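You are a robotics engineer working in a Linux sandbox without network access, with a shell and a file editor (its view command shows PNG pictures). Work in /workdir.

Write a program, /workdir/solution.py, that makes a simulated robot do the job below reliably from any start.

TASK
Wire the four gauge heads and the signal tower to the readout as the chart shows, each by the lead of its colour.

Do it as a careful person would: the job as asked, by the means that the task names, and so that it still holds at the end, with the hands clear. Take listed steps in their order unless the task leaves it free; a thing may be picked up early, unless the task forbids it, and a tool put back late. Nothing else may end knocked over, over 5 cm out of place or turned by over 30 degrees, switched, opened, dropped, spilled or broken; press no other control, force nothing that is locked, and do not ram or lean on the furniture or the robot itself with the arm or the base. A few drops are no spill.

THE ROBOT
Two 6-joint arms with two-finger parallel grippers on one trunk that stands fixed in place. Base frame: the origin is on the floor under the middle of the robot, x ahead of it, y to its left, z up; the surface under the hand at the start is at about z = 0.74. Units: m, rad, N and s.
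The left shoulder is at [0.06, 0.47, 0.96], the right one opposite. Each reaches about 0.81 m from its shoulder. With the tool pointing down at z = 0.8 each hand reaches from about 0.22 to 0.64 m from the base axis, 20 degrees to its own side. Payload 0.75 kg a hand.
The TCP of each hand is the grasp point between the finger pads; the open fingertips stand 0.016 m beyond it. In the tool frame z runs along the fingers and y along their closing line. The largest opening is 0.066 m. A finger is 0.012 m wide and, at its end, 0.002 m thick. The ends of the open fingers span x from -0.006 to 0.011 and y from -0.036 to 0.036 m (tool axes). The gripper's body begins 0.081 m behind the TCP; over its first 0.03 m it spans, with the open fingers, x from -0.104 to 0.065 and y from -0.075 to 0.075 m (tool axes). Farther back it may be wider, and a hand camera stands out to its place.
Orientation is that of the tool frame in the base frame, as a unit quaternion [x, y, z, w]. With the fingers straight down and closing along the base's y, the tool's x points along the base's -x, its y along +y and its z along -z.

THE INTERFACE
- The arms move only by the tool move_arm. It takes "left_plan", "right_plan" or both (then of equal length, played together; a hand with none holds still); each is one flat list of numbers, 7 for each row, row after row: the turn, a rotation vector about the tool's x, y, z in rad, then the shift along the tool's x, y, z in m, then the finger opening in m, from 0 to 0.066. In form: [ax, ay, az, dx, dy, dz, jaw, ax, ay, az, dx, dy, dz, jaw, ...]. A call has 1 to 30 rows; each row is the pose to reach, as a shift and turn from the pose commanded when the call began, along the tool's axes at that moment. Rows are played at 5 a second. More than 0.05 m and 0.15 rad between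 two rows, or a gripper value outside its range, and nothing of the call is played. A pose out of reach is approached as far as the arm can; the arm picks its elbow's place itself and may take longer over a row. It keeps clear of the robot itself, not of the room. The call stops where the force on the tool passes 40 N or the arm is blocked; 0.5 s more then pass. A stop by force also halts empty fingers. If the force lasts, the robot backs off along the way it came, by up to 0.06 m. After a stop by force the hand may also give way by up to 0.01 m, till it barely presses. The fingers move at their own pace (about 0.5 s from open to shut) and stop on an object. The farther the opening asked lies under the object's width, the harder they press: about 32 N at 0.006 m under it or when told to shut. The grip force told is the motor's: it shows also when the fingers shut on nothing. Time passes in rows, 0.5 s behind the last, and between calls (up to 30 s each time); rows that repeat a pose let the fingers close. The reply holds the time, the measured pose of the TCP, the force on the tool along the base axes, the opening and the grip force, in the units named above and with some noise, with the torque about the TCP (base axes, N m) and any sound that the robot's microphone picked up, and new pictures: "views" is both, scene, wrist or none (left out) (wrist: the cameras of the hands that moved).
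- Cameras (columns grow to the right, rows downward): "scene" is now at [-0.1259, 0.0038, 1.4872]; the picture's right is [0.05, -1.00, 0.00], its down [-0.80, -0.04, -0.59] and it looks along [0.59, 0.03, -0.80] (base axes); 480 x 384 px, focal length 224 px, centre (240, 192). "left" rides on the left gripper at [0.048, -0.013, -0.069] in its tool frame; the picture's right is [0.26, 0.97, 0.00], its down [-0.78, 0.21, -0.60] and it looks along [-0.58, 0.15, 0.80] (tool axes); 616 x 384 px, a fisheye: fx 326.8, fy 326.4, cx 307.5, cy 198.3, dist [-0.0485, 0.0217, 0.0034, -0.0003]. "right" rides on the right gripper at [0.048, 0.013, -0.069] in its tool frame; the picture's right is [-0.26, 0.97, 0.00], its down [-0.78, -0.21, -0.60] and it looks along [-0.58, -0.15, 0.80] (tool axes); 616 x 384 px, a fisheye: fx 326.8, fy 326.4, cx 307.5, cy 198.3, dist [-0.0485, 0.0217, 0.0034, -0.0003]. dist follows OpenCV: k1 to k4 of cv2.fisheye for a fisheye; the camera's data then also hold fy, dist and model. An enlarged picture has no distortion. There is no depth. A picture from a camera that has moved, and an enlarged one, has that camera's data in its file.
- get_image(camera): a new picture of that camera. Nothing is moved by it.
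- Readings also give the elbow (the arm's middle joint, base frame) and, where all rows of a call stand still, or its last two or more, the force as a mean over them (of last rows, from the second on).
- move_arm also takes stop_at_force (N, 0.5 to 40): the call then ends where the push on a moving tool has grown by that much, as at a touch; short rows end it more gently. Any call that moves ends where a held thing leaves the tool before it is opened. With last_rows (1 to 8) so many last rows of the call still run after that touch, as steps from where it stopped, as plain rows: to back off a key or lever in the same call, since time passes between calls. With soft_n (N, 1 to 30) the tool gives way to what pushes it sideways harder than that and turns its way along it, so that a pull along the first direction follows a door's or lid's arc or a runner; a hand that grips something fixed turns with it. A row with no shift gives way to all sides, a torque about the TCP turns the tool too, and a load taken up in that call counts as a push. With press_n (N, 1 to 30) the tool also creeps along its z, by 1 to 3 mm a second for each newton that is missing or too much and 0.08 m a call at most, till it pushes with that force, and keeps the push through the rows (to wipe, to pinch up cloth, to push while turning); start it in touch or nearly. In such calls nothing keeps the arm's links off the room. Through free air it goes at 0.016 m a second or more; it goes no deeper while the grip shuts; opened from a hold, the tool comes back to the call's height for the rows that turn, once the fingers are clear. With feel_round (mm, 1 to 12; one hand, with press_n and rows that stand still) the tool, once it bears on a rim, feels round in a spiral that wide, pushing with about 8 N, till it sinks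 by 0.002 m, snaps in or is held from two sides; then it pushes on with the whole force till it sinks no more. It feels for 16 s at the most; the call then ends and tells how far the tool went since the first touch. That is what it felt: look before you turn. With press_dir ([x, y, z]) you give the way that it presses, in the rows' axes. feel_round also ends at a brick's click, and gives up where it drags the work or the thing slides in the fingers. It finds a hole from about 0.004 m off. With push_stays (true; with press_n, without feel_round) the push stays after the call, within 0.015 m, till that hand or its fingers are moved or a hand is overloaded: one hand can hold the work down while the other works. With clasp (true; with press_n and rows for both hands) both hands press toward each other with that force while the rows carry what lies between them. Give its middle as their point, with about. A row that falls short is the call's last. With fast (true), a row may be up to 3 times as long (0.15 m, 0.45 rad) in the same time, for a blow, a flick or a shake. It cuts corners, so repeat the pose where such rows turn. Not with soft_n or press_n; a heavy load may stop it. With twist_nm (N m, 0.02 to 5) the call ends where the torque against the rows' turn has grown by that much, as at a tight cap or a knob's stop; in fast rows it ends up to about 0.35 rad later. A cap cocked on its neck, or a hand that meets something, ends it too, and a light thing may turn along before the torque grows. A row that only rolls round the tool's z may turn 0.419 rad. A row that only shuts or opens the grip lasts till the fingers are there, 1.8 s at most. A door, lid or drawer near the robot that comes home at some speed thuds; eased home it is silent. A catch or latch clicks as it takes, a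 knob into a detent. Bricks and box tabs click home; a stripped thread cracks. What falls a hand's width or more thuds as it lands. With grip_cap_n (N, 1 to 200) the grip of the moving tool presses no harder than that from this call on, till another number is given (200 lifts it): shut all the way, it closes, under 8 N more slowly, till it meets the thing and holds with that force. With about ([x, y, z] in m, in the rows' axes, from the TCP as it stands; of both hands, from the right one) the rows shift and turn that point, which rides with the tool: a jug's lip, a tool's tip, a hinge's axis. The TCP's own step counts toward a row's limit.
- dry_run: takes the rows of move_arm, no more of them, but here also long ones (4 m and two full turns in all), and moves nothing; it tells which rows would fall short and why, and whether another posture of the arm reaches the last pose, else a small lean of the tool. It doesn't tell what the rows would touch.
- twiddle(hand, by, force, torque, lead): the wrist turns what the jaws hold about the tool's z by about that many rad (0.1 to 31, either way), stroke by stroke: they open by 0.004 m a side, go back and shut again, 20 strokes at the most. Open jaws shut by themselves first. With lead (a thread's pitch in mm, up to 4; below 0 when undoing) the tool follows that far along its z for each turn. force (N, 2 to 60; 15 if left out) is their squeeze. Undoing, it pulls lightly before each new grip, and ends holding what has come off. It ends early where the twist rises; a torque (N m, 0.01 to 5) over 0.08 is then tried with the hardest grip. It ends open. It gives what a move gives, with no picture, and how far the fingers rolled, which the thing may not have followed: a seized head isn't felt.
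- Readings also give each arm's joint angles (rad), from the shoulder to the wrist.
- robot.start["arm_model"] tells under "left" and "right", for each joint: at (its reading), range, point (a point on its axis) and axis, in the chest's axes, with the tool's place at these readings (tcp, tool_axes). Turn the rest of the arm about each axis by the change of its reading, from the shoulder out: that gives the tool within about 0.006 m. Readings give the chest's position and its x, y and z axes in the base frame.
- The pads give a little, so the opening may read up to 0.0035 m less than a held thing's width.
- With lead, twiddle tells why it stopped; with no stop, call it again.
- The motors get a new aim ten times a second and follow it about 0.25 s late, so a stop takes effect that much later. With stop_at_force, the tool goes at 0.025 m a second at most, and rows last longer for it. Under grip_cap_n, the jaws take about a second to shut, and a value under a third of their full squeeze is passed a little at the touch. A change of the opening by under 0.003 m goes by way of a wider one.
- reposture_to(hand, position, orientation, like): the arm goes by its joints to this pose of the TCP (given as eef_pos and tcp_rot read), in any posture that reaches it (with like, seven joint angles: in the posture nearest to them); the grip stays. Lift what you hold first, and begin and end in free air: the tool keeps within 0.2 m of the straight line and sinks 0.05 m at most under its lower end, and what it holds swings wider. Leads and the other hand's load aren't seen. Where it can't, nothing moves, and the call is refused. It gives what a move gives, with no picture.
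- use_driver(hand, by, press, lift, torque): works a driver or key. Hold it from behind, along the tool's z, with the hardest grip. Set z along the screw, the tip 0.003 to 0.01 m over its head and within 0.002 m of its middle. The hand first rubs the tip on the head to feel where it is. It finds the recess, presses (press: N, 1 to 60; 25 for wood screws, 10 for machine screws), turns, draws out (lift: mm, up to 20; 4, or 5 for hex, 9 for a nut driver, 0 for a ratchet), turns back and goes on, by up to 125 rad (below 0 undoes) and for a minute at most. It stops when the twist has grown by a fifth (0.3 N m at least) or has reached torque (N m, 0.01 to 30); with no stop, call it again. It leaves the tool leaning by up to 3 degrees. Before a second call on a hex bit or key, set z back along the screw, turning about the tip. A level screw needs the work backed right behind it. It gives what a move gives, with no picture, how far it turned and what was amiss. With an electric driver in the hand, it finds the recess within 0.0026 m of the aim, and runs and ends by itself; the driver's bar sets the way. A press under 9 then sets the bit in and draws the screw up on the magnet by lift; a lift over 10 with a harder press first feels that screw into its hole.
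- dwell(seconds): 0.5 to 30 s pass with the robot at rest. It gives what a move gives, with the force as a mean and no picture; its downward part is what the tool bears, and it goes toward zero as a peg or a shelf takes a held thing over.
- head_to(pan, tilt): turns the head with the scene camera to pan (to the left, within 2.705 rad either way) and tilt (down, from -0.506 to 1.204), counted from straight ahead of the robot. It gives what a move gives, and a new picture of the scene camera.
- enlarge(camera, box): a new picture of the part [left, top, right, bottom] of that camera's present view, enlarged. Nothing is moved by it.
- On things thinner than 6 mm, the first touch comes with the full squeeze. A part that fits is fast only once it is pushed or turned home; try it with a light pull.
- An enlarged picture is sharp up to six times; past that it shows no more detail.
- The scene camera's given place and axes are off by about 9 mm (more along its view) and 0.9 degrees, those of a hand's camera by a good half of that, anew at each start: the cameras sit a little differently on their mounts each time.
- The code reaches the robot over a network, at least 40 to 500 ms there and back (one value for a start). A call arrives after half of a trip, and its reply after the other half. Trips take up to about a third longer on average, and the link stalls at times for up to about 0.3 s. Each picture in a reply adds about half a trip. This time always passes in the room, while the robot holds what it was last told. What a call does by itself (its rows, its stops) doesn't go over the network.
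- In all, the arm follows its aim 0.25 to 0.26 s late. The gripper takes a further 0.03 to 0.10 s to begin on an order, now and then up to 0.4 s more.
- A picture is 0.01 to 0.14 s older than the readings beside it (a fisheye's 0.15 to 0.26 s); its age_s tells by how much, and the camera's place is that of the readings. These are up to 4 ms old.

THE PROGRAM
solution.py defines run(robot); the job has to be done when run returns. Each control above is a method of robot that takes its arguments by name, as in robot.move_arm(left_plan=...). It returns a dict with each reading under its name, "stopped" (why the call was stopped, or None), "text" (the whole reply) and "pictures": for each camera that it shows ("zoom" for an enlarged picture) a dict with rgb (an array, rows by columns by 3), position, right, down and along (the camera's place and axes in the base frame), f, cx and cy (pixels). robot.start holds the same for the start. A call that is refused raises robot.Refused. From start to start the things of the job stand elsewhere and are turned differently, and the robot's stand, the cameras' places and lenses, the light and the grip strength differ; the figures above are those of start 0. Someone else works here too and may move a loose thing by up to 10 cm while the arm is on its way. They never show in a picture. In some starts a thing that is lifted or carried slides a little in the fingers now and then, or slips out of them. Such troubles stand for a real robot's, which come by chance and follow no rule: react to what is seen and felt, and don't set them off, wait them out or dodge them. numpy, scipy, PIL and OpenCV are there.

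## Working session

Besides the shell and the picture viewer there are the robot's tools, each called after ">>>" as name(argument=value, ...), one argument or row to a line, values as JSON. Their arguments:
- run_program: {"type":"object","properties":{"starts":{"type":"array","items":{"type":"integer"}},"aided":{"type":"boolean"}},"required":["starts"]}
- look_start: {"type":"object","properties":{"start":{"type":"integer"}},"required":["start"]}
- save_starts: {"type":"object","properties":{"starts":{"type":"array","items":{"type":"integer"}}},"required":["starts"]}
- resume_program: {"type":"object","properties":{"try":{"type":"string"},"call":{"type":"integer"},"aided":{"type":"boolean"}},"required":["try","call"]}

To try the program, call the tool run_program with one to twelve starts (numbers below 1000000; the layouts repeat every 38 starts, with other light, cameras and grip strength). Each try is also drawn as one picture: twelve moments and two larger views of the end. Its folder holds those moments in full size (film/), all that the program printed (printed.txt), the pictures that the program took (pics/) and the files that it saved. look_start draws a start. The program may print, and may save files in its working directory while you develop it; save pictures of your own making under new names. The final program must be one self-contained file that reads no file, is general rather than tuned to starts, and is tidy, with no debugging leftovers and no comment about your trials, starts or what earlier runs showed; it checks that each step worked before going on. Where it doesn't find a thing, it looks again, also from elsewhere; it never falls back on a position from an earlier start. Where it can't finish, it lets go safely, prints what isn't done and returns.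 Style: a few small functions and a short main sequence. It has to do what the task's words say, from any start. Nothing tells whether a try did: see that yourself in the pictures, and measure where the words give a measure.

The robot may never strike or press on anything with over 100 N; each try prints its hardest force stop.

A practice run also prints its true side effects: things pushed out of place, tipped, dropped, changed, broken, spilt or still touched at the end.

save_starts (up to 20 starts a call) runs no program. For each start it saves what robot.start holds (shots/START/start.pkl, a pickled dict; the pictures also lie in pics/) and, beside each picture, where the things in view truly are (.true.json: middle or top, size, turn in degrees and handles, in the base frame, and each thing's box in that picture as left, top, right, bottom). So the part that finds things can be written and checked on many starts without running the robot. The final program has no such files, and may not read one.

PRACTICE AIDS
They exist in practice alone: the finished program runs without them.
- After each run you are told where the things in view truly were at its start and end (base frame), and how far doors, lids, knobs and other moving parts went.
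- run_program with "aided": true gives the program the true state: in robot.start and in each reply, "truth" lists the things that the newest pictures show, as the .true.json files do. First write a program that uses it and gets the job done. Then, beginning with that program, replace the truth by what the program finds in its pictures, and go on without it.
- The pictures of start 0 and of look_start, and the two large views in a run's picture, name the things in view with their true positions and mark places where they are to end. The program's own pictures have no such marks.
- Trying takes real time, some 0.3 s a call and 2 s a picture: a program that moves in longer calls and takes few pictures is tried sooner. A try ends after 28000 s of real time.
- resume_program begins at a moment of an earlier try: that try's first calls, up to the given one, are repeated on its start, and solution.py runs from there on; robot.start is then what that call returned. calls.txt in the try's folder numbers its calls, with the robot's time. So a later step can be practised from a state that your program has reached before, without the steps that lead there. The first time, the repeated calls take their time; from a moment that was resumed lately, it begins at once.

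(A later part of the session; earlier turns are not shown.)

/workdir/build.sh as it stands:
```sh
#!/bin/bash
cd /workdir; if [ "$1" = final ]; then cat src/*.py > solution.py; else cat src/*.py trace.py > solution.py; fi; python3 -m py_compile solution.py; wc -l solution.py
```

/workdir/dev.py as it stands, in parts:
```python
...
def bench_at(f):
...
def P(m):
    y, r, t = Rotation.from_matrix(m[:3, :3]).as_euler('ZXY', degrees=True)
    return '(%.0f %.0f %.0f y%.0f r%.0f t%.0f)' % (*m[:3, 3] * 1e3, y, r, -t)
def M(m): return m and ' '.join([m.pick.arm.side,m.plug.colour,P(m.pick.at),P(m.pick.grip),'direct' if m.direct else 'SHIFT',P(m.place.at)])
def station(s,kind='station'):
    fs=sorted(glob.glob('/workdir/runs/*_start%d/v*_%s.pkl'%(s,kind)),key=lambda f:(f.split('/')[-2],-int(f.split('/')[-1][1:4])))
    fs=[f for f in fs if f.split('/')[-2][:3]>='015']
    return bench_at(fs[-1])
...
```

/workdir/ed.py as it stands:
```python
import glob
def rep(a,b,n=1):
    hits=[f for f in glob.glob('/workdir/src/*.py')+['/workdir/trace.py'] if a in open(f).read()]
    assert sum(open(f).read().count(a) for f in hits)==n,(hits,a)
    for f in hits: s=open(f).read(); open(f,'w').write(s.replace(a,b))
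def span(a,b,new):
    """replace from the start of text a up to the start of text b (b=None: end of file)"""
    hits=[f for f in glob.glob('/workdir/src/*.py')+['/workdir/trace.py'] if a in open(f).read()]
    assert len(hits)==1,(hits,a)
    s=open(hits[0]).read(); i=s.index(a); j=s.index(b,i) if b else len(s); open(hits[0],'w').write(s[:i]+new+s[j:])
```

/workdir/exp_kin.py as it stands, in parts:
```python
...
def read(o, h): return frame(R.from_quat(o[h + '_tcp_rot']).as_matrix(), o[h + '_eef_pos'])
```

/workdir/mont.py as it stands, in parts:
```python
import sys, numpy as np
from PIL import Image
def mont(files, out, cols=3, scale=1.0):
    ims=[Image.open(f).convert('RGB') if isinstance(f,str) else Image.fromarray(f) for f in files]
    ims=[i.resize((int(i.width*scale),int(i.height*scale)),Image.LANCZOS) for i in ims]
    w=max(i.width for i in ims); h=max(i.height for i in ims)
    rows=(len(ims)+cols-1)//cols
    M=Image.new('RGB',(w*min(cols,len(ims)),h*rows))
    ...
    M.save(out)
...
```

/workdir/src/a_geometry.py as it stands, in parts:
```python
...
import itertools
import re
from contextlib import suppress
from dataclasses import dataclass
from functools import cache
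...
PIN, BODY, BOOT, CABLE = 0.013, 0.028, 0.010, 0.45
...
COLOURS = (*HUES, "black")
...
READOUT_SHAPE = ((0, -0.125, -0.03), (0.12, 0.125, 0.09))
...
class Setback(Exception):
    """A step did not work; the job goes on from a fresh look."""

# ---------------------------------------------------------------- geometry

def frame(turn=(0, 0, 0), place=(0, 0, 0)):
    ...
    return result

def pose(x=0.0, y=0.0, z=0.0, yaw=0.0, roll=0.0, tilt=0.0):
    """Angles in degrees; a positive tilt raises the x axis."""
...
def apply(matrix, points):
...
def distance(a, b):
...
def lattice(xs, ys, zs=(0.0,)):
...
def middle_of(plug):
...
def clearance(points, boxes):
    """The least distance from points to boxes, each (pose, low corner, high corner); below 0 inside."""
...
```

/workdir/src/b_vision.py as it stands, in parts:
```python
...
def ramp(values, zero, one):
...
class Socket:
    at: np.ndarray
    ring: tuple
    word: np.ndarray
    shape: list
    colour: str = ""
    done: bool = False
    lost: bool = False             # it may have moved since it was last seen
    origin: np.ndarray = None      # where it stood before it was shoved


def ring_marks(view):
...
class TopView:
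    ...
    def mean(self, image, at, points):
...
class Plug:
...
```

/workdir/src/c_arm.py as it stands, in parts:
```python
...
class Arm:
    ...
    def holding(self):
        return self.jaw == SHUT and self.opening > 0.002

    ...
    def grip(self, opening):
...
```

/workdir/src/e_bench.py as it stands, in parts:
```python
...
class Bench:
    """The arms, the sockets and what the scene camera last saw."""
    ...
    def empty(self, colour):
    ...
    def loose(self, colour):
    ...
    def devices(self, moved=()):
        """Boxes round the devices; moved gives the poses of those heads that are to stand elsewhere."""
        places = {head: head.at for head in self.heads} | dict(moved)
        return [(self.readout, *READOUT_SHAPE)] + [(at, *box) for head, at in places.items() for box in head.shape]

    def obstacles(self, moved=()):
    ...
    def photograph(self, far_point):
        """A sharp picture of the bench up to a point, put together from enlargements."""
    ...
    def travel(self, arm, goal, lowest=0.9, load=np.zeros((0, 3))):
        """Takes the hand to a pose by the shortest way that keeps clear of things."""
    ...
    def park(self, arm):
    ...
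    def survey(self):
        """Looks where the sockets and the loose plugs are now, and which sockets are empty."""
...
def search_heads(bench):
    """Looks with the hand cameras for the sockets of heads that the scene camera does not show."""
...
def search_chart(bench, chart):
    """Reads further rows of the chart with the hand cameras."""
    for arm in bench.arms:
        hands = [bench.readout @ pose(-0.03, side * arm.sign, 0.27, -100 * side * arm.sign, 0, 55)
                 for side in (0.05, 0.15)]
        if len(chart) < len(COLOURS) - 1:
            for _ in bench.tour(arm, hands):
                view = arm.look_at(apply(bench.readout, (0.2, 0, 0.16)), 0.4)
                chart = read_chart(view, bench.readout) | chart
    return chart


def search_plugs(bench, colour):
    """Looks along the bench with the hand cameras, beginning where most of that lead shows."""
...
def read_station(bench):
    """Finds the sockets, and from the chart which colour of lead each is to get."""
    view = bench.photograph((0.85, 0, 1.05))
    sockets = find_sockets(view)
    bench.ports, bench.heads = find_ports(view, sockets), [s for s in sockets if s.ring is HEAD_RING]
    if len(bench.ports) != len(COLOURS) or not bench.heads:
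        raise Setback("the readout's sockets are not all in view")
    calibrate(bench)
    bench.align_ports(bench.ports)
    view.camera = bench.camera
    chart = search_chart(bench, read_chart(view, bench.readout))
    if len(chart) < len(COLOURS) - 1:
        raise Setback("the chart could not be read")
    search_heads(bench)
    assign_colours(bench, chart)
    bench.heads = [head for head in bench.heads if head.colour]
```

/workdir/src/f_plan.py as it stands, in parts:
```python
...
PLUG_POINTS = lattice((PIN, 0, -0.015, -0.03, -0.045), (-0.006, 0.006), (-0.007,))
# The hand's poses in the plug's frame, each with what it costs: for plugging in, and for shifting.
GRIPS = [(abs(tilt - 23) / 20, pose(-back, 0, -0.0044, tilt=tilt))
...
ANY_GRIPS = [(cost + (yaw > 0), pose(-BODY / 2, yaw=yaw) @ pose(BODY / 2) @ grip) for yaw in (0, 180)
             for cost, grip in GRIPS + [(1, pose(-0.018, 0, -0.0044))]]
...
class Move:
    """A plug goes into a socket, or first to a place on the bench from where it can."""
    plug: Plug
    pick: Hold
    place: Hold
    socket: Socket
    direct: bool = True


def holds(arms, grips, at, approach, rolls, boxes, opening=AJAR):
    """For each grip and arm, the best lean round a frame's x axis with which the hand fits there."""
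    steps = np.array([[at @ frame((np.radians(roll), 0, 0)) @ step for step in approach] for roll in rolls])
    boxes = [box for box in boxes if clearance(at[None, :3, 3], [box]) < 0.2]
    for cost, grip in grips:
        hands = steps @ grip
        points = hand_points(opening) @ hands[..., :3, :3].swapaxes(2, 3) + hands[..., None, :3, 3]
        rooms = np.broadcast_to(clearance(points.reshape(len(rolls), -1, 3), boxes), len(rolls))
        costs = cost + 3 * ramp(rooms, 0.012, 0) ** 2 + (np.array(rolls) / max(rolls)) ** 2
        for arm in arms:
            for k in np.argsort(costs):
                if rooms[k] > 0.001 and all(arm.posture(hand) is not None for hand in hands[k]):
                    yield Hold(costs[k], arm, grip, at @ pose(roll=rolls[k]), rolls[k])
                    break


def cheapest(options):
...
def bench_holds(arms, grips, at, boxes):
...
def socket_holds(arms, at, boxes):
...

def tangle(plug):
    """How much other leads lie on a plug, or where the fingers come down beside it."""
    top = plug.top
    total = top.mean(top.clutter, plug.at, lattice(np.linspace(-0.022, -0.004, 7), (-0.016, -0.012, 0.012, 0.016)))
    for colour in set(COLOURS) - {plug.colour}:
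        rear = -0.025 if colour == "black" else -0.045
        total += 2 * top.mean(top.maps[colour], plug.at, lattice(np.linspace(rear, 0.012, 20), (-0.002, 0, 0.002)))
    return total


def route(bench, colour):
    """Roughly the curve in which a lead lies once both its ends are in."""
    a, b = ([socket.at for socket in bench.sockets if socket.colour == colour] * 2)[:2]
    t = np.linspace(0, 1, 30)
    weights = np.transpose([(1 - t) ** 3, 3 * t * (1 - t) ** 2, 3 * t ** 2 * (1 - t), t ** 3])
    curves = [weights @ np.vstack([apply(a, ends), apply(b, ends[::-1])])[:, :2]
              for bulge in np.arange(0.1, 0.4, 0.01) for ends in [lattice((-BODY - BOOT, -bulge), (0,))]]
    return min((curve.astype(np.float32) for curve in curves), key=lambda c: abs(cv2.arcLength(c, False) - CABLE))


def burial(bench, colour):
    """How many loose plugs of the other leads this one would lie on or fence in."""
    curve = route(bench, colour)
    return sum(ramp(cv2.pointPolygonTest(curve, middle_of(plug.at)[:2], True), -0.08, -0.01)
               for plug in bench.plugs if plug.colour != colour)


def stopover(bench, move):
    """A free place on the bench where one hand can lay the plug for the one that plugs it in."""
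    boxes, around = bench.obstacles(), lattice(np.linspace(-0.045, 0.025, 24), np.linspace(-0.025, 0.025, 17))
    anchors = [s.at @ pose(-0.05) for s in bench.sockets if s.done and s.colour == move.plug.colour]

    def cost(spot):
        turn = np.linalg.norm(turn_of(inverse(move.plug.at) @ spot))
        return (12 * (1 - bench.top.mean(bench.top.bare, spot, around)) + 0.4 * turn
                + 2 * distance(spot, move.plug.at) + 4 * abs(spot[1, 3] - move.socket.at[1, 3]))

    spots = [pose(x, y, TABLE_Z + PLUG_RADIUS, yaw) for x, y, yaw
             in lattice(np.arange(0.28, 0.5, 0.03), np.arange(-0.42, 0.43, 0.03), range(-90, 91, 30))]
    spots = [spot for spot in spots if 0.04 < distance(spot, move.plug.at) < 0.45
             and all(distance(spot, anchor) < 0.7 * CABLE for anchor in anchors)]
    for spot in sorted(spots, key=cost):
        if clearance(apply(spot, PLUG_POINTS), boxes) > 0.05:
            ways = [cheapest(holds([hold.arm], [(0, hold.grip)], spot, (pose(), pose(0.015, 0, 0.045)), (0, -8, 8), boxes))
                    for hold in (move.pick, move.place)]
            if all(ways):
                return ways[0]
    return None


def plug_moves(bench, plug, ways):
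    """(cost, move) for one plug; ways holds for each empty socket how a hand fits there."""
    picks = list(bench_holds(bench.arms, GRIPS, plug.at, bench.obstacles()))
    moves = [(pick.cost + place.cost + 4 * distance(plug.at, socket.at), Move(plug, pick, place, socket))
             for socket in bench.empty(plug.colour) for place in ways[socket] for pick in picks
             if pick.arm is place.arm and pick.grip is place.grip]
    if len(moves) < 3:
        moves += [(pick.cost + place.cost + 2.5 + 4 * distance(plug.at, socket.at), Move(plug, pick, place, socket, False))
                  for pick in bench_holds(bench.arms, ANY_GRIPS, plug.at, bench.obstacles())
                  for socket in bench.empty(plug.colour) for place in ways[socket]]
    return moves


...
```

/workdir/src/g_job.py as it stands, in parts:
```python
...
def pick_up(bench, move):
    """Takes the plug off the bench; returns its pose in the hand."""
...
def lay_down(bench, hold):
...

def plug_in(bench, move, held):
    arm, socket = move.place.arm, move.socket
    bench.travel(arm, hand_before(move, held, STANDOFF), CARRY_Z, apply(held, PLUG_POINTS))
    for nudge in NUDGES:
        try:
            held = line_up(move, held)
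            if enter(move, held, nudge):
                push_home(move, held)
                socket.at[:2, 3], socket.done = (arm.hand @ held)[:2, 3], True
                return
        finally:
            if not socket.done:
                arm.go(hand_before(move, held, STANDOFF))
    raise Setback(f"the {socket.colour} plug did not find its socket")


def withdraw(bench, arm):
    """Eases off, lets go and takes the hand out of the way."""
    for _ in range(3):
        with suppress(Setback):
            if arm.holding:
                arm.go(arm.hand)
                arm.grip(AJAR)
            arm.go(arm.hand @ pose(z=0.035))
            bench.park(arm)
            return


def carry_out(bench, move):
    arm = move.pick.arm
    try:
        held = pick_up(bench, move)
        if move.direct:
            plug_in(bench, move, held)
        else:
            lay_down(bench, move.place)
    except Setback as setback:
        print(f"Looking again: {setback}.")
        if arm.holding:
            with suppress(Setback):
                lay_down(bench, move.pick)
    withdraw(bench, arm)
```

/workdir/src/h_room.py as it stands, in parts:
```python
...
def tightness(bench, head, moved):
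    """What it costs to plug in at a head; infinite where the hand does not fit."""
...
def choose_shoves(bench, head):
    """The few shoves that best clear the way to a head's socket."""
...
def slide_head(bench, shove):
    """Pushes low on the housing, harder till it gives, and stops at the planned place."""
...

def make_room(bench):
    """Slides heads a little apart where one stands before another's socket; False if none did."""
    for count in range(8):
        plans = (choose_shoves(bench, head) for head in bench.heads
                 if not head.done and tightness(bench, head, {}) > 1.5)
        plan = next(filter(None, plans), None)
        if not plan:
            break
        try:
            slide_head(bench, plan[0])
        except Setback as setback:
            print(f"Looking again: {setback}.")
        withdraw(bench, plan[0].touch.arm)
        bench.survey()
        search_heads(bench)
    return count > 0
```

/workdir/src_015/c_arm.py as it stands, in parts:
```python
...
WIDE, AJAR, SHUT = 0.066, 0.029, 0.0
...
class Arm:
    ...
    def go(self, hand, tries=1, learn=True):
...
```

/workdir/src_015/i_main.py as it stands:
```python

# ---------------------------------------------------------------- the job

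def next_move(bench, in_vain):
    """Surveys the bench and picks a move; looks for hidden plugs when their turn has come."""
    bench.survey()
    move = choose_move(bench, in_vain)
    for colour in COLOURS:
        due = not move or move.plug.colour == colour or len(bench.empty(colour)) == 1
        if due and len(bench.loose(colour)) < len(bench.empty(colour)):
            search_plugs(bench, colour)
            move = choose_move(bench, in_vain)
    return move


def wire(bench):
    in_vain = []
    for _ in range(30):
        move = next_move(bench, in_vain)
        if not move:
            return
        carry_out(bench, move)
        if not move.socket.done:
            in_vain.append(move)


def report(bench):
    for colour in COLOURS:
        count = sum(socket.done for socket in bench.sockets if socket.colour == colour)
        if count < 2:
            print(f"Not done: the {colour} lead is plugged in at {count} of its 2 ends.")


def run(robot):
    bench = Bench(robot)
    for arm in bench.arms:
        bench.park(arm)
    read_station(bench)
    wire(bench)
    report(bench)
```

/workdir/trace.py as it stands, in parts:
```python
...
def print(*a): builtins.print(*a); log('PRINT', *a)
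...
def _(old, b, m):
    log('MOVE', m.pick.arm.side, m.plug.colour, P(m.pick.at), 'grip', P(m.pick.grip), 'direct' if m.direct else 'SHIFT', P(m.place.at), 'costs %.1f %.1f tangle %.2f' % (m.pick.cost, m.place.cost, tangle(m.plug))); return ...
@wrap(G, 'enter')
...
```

View /workdir/tmp/m.png

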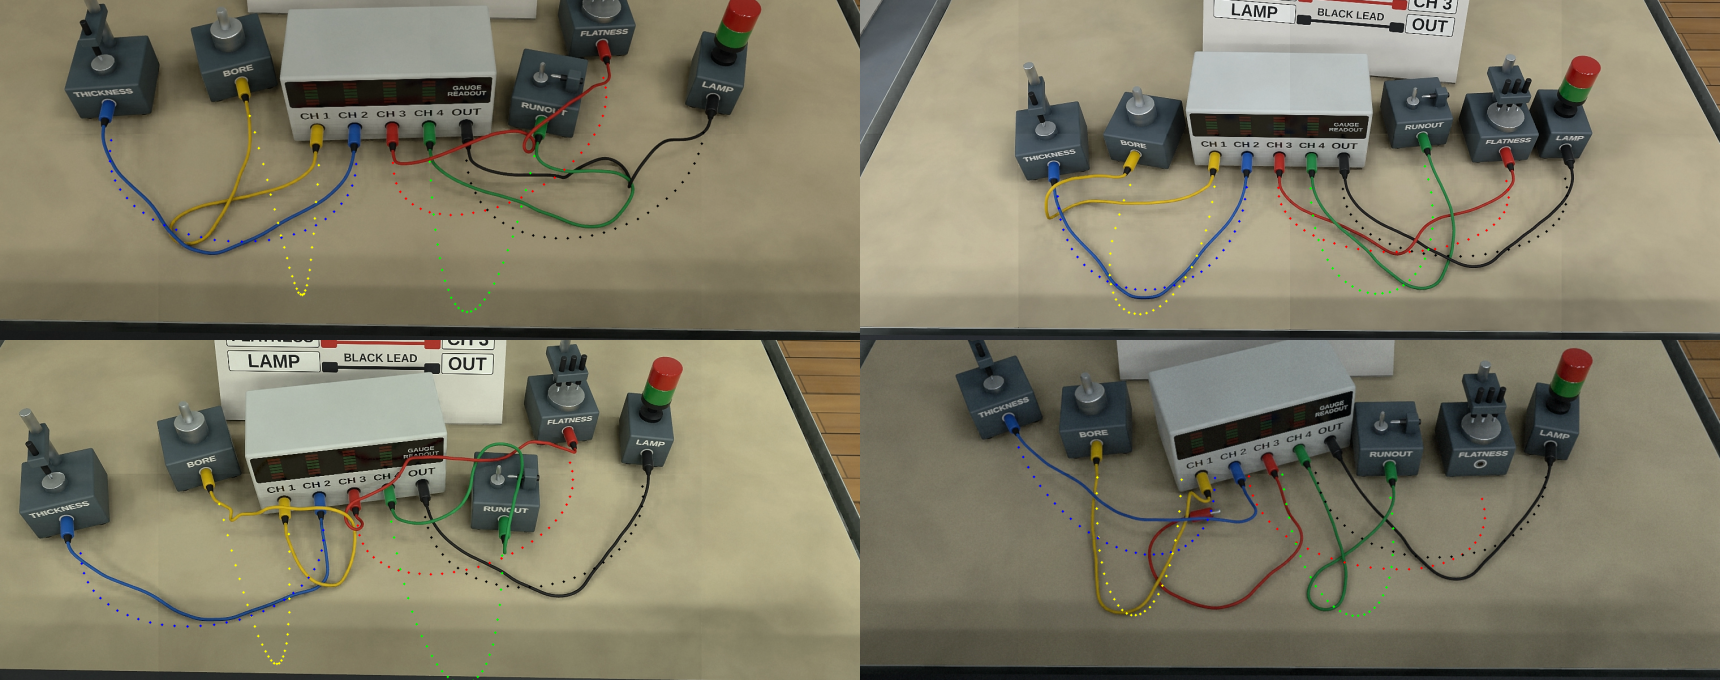

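```bash
cd /workdir && python3 - <<'E'
from ed import *
span('''    """A plug goes into a socket, or first''','def holds(','''    """What is done with a plug next, on its way to a socket: connect, hand_over or tug."""
    cost: float
    action: Callable
    plug: Plug
    pick: Hold
    place: Hold
    socket: Socket


''')
rep('import re\n','import re\nfrom collections.abc import Callable\n')
span('def tangle(plug):','def route(','''def tangle(plug):
    """How much other leads lie on a plug, or where the fingers come down beside it."""
    top = plug.top
    total = top.mean(top.clutter, plug.at, FINGER_ROOM)
    for colour in set(COLOURS) - {plug.colour}:
        rear = -0.025 if colour == "black" else -0.045
        total += 2 * top.mean(top.maps[colour], plug.at, lattice(np.linspace(rear, 0.012, 20), (-0.002, 0, 0.002)))
    return total


''')
rep('''# The hand's poses in the plug's frame''','''FINGER_ROOM = lattice(np.linspace(-0.024, -0.006, 7), (-0.016, -0.012, 0.012, 0.016))
# The hand's poses in the plug's frame''')
span('def burial(','def stopover','''def hindrance(bench, colour):
    """How much a lead, once it is in, would lie on the other leads' plugs and before their sockets."""
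    curve = route(bench, colour)
    plugs = [cv2.pointPolygonTest(curve, middle_of(plug.at)[:2], True) for plug in bench.plugs if plug.colour != colour]
    sockets = [cv2.pointPolygonTest(curve, apply(socket.at, (-0.03, 0, 0))[:2], True)
               for socket in bench.sockets if socket.colour != colour and not socket.done]
    tautness = np.linalg.norm(curve[0] - curve[-1]) / CABLE
    return tautness * (ramp(np.array(plugs), -0.08, -0.01).sum() + ramp(np.abs(sockets), 0.04, 0.02).sum())


''')
span('def plug_moves(','# ------------------------------------------------------------' if False else None,'''def cable_of(plug):
    """Frames along the cable that leaves a plug, x pointing back to the plug."""
    def shown(at):
        return plug.top.mean(plug.top.maps[plug.colour], at, lattice(np.linspace(-0.016, -0.002, 8), (-0.001, 0.001)))

    at = plug.at @ pose(-BODY - BOOT)
    while shown(at := max((at @ pose(yaw=yaw) for yaw in range(-30, 31, 5)), key=shown)) > 0.35:
        at = at @ pose(-0.007)
        yield at


def tugs(bench, plug):
    """Moves that draw a plug by its cable out of where it lies."""
    boxes, top = bench.obstacles(), plug.top
    for at in itertools.islice(cable_of(plug), 0, 16, 2):
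        pick = cheapest(bench_holds(bench.arms, ANY_GRIPS, at @ pose(z=-0.005), boxes))
        for yaw, length in itertools.product((-50, -25, 0, 25, 50), (0.05, 0.07, 0.09) if pick else ()):
            shift = frame(place=-length * (at @ pose(yaw=yaw))[:3, 0])
            place = cheapest(holds([pick.arm], [(0, pick.grip)], shift @ at, [pose()], (0, -16, 16), boxes))
            if place:
                cramp = ramp(clearance(apply(shift @ plug.at, PLUG_POINTS), boxes), 0.06, 0.01)
                clutter = tangle(Plug(shift @ plug.at, plug.colour, top)) + top.mean(top.clutter, at, FINGER_ROOM)
                cost = 3.5 + (pick.cost + place.cost) / 2 + 8 * clutter + 3 * cramp + abs(yaw) / 80
                yield Move(cost + 5 * distance(at, plug.at), tug, plug, pick, place, bench.empty(plug.colour)[0])


def plug_moves(bench, plug, ways):
    """All moves for one plug; ways holds for each empty socket how a hand fits there."""
    moves, picks = [], list(bench_holds(bench.arms, ANY_GRIPS, plug.at, bench.obstacles()))
    for socket in bench.empty(plug.colour):
        beneath = sum(ramp(distance(other.at, socket.at @ pose(-0.04)), 0.08, 0.04)
                      for other in bench.plugs if other is not plug)
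        cost = 4 * distance(plug.at, socket.at) + 3 * beneath + 12 * tangle(plug)
        for pick, place in itertools.product(picks, ways[socket]):
            direct = pick.arm is place.arm and np.allclose(pick.grip, place.grip)
            moves.append(Move(cost + pick.cost + place.cost + 2.5 * (not direct),
                              connect if direct else hand_over, plug, pick, place, socket))
    return moves + list(tugs(bench, plug) if any(map(ways.get, bench.empty(plug.colour))) else [])


def repetition(move, earlier):
    """How much a move is like an earlier one that left its socket empty."""
    if move.plug.colour != earlier.plug.colour or move.action is not earlier.action:
        return 0
    return (0.5 * (move.socket is earlier.socket) + 0.5 * (move.pick.arm is earlier.pick.arm)
            + 0.5 * (move.pick.grip is earlier.pick.grip) + 1.5 * (distance(move.pick.at, earlier.pick.at) < 0.01)
            + 1.0 * (move.action is not connect))


def lead_order(bench):
    """The colours still to do: a lead that is begun comes first, then what hinders least."""
    def cost(colour):
        missing = max(len(bench.empty(colour)) - len(bench.loose(colour)), 0)
        return (20 * len(bench.empty(colour)) + 3 * hindrance(bench, colour)
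                + 5 * sum(map(tangle, bench.loose(colour))) + missing)

    return sorted(filter(bench.empty, COLOURS), key=cost)


def choose_move(bench, colour, in_vain):
    """The best next move for one lead, or None."""
    ways = {socket: list(socket_holds(bench.arms, socket.at, bench.obstacles())) for socket in bench.empty(colour)}
    moves = []
    for plug in bench.loose(colour):
        for move in plug_moves(bench, plug, ways):
            move.cost += sum(repetition(move, earlier) for earlier in in_vain)
            moves.append(move)
    stuck = set()
    for move in sorted(moves, key=lambda move: move.cost):
        if move.action is not hand_over:
            return move
        if (move.plug, move.pick.arm, move.place.arm) not in stuck:
            stuck.add((move.plug, move.pick.arm, move.place.arm))
            move.place = stopover(bench, move)
            if move.place:
                return move
    return None
''')
span('def plug_in(bench, move, held):','    bench.travel(arm, hand_before','''def connect(bench, move):
    arm, socket, held = move.place.arm, move.socket, pick_up(bench, move)
''')
rep('def withdraw(bench, arm):','''def hand_over(bench, move):
    pick_up(bench, move)
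    lay_down(bench, move.place)


def tug(bench, move):
    arm, hand = move.pick.arm, move.pick.at @ move.pick.grip
    arm.jaw = AJAR - 0.005
    bench.travel(arm, pose(z=0.04) @ hand)
    arm.go(pose(z=0.015) @ hand, learn=0.7)
    arm.go(hand)
    arm.grip(SHUT)
    arm.go(pose(z=0.012) @ hand)
    if not arm.holding:
        raise Setback(f"the fingers missed the {move.plug.colour} cable")
    arm.go(pose(z=0.005) @ move.place.at @ move.place.grip)


def withdraw(bench, arm):''')
rep('self.opening > 0.002','self.opening > 0.001')
span('def carry_out(bench, move):',None,'''def carry_out(bench, move):
    arm, lags = move.pick.arm, move.pick.arm.lags
    try:
        move.action(bench, move)
    except Setback as setback:
        print(f"Looking again: {setback}.")
        arm.lags = lags
        if arm.holding:
            with suppress(Setback):
                lay_down(bench, move.pick)
    withdraw(bench, arm)
''')
span('def next_move(',None,'''def next_move(bench, in_vain):
    """The next move of the first lead that has one; a lead that keeps failing waits till last."""
    for colour in sorted(lead_order(bench), key=lambda c: sum(move.plug.colour == c for move in in_vain) // 6):
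        search_plugs(bench, colour)
        if move := choose_move(bench, colour, in_vain):
            return move
    return None


def wire(bench):
    in_vain = []
    for _ in range(MOST_MOVES):
        bench.survey()
        search_heads(bench)
        if make_room(bench):
            continue
        move = next_move(bench, in_vain)
        if not move:
            return
        carry_out(bench, move)
        if not move.socket.done:
            in_vain.append(move)


def report(bench):
    for colour in COLOURS:
        count = sum(socket.done for socket in bench.sockets if socket.colour == colour)
        if count < 2:
            print(f"Not done: the {colour} lead is plugged in at {count} of its 2 ends.")


def run(robot):
    bench = Bench(robot)
    for _ in range(3):
        try:
            if not any(socket.colour for socket in bench.sockets):
                read_station(bench)
            wire(bench)
            break
        except (Setback, robot.Refused) as setback:
            print(f"Beginning anew: {setback}.")
            for arm in bench.arms:
                withdraw(bench, arm)
    report(bench)
''')
rep('''--- the job

''','''--- the job

MOST_MOVES = 36


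''')
rep('''    view = bench.photograph((0.85, 0, 1.05))''','''    for arm in bench.arms:
        bench.park(arm)
    view = bench.photograph((0.85, 0, 1.05))''')
span('def make_room(bench):',None,'''def make_room(bench):
    """Slides a head a little aside where there is no room before a socket; False if none had to."""
    for head in bench.heads:
        if not head.done and head.patience > 0 and tightness(bench, head, {}) > 1.5:
            plan = choose_shoves(bench, head)
            head.patience -= 1 if plan else 4
            if plan:
                try:
                    slide_head(bench, plan[0])
                except Setback as setback:
                    print(f"Looking again: {setback}.")
                withdraw(bench, plan[0].touch.arm)
                return True
    return False
''')
rep('''    origin: np.ndarray = None      # where it stood before it was shoved
''','''    origin: np.ndarray = None      # where it stood before it was shoved
    patience: int = 8              # how many more shoves it is worth
''')
rep('''        return [(self.readout, *READOUT_SHAPE)] + [(at, *box) for head, at in places.items() for box in head.shape]''','''        boxes = [(at, *box) for head, at in places.items() for box in head.shape]
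        return boxes if self.readout is None else [(self.readout, *READOUT_SHAPE), *boxes]''')
rep("""'direct' if m.direct else 'SHIFT', P(m.place.at), 'costs %.1f %.1f tangle %.2f' % (m.pick.cost,""","""m.action.__name__, P(m.place.at), 'costs %.1f %.1f %.1f tangle %.2f' % (m.cost, m.pick.cost,""")
s=open('dev.py').read().replace("'direct' if m.direct else 'SHIFT'","m.action.__name__,'%.1f'%m.cost"); open('dev.py','w').write(s)
E
cat > t7.py <<'E'
from dev import *
for a in sys.argv[1:]:
    b,v=station(int(a),'survey') if a.isdigit() else bench_at(glob.glob('runs/%s/v%03d_*.pkl'%(a.split(':')[0].replace('_','_start'),int(a.split(':')[1])))[0])
    b.survey(); t=time.time(); o=lead_order(b)
    print(a,' '.join('%s(%.1f,%s)'%(c[:3],hindrance(b,c),'/'.join('%.2f'%tangle(p) for p in b.loose(c)).replace('0.00','0')) for c in o),'\n   ',M(choose_move(b,o[0],[])),'%.1fs'%(time.time()-t))
E
python3 t7.py 1 2 3 4 5 6 13 14 15 21; ./build.sh; python3 mock.py runs/015_start4 70; tail -3 tmp/mock/out.txt | cut -c1-200; grep -c HOME tmp/mock/out.txt
```

```text
1 yel(0.8,0/0.02) gre(0.9,0/0) bla(1.1,0/0) blu(3.8,0/0) red(3.9,0.08/0.10) 
    left yellow (473 242 747 y-102 r8 t-0) (-20 0 -4 y-0 r0 t23) connect 0.7 (549 265 770 y8 r0 t-0) 1.3s
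2 bla(0.1,0/0) yel(0.6,0.06/0.07) gre(0.9,0.03/0.22) blu(2.9,0.02) red(3.4,0.10/0.17) 
    right black (349 -46 747 y63 r0 t-0) (-20 0 -4 y-0 r0 t23) connect 0.6 (490 17 770 y9 r0 t-0) 1.7s
3 yel(0.5,0.03/0) bla(0.8,0/0) gre(1.2,0.03/0) blu(3.2,0/0) red(3.2,0.17/0.16) 
    left yellow (405 265 747 y-94 r0 t-0) (-20 0 -4 y-0 r0 t23) connect 0.8 (551 159 770 y-6 r0 t-0) 1.4s
4 gre(0.6,0/0) yel(0.8,0/0) bla(1.6,0/0.01) red(2.4,0.01/0.01) blu(3.5,0/0) 
    right green (320 -134 747 y119 r0 t-0) (-20 0 -4 y-0 r0 t23) connect 0.9 (488 13 770 y3 r0 t-0) 1.3s
5 yel(0.6,0/0) gre(1.5,0/0) bla(2.0,0/0) blu(2.6,0/0) red(3.9,0.13/0.04) 
    left yellow (402 196 747 y-104 r0 t-0) (-20 0 -4 y-0 r0 t23) connect 0.5 (476 104 770 y3 r0 t-0) 1.1s
6 yel(0.5,0/0) gre(1.2,0/0) bla(2.0,0.13/0.09) blu(3.4,0/0.14) red(4.0,0.38/0.55) 
    left yellow (372 257 747 y-123 r0 t-0) (-20 0 -4 y-0 r0 t23) connect 0.8 (473 96 770 y-5 r0 t-0) 1.2s
13 yel(0.2,0.01/0.03) gre(1.2,0.06/0.06) bla(1.6,0.09/0.13) blu(2.4,0.01/0) red(3.5,0.01/0.02) 
    left yellow (440 150 747 y-106 r0 t-0) (-20 0 -4 y-0 r0 t23) connect 1.0 (562 -4 770 y-5 r-16 t-0) 1.4s
14 yel(0.4,0.02/0.01) bla(0.7,0/0.03) gre(1.0,0.07/0.01) blu(2.9,0.04/0) red(3.5,0.01/0.01) 
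    left yellow (431 104 747 y-83 r8 t-0) (-20 0 -4 y-0 r0 t23) connect 1.0 (549 4 770 y-0 r-8 t0) 1.7s
15 yel(0.7,0.02/0.06) gre(1.3,0.01/0.01) bla(0.8,0.02/0.45) blu(3.0,0/0) red(3.8,0.01/0) 
    left yellow (371 205 747 y-85 r0 t-0) (-20 0 -4 y-0 r0 t23) connect 1.6 (546 108 770 y-6 r0 t-0) 1.5s
21 yel(0.6,0.01/0.01) bla(0.7,0/0.13) gre(1.0,0/0) blu(4.1,0.01/0) red(3.7,0.16/0.16) 
    left yellow (427 146 747 y-78 r0 t-0) (-20 0 -4 y-0 r0 t23) connect 0.4 (487 182 770 y-15 r0 t-0) 1.6s
1644 solution.py
Not done: the red lead is plugged in at 0 of its 2 ends.
Not done: the yellow lead is plugged in at 0 of its 2 ends.
Not done: the blue lead is plugged in at 0 of its 2 ends.
116 746
[167] PRINT Not done: the blue lead is plugged in at 0 of its 2 ends.
[167] END t 53 0.0
[167] PRINT 116 746
4
```

```bash
cd /workdir && ls && wc -l src/*.py trace.py solution.py && cat build.sh && cat sm.sh && cat seg.sh && ls runs | tail -30
```

```text
__pycache__
an1.py
an2.py
an3.py
an4.py
an5.py
an6.py
an7.py
an8.py
an9.py
build.sh
dev.py
ed.py
exp_arm.py
exp_arm2.py
exp_base.py
exp_kin.py
exp_lag.py
exp_survey.py
last.py
mock.py
mont.py
ms.py
pics
runs
seg.sh
shots
sm.sh
socks.py
solution.py
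src
src_015
st.py
start0
sv.py
t0.py
t1.py
t10.py
t11.py
t12.py
t13.py
t2.py
t3.py
t4.py
t5.py
t6.py
t7.py
t8.py
t9.py
tmp
trace.py
   115 src/a_geometry.py
   405 src/b_vision.py
   153 src/c_arm.py
    88 src/d_calibration.py
   221 src/e_bench.py
   195 src/f_plan.py
   156 src/g_job.py
   150 src/h_room.py
    51 src/i_main.py
   110 trace.py
  1644 solution.py
  3288 total
#!/bin/bash
cd /workdir; if [ "$1" = final ]; then cat src/*.py > solution.py; else cat src/*.py trace.py > solution.py; fi; python3 -m py_compile solution.py; wc -l solution.py
#!/bin/bash
for d in "$@"; do echo "== $d $(grep SURVEY $d/out.txt | tail -1 | cut -d' ' -f3-) $(grep END $d/out.txt)"; grep -E 'PRINT|REFUSED|TEXT' $d/out.txt | grep -v "\['heard: snap'\]" | cut -c1-220; done
#!/bin/bash
awk -F'[][]' -v a=$2 -v b=$3 '$2>=a && $2<=b' $1/out.txt | grep -v "TEXT move_arm \['stops so far[^']*'\]$" | sed -E 's/ +/ /g; s/\[ /[/g; s/ hand in plug/ hip/' | cut -c1-${4:-170}
015_start1
015_start2
015_start3
015_start4
015_start5
015_start6
016_start4
016_start5
018_start10
018_start11
018_start12
018_start13
018_start14
018_start15
018_start16
018_start6
018_start7
018_start8
018_start9
019_start17
019_start18
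019_start19
019_start20
019_start21
019_start22
019_start23
019_start24
019_start25
019_start26
019_start27
```

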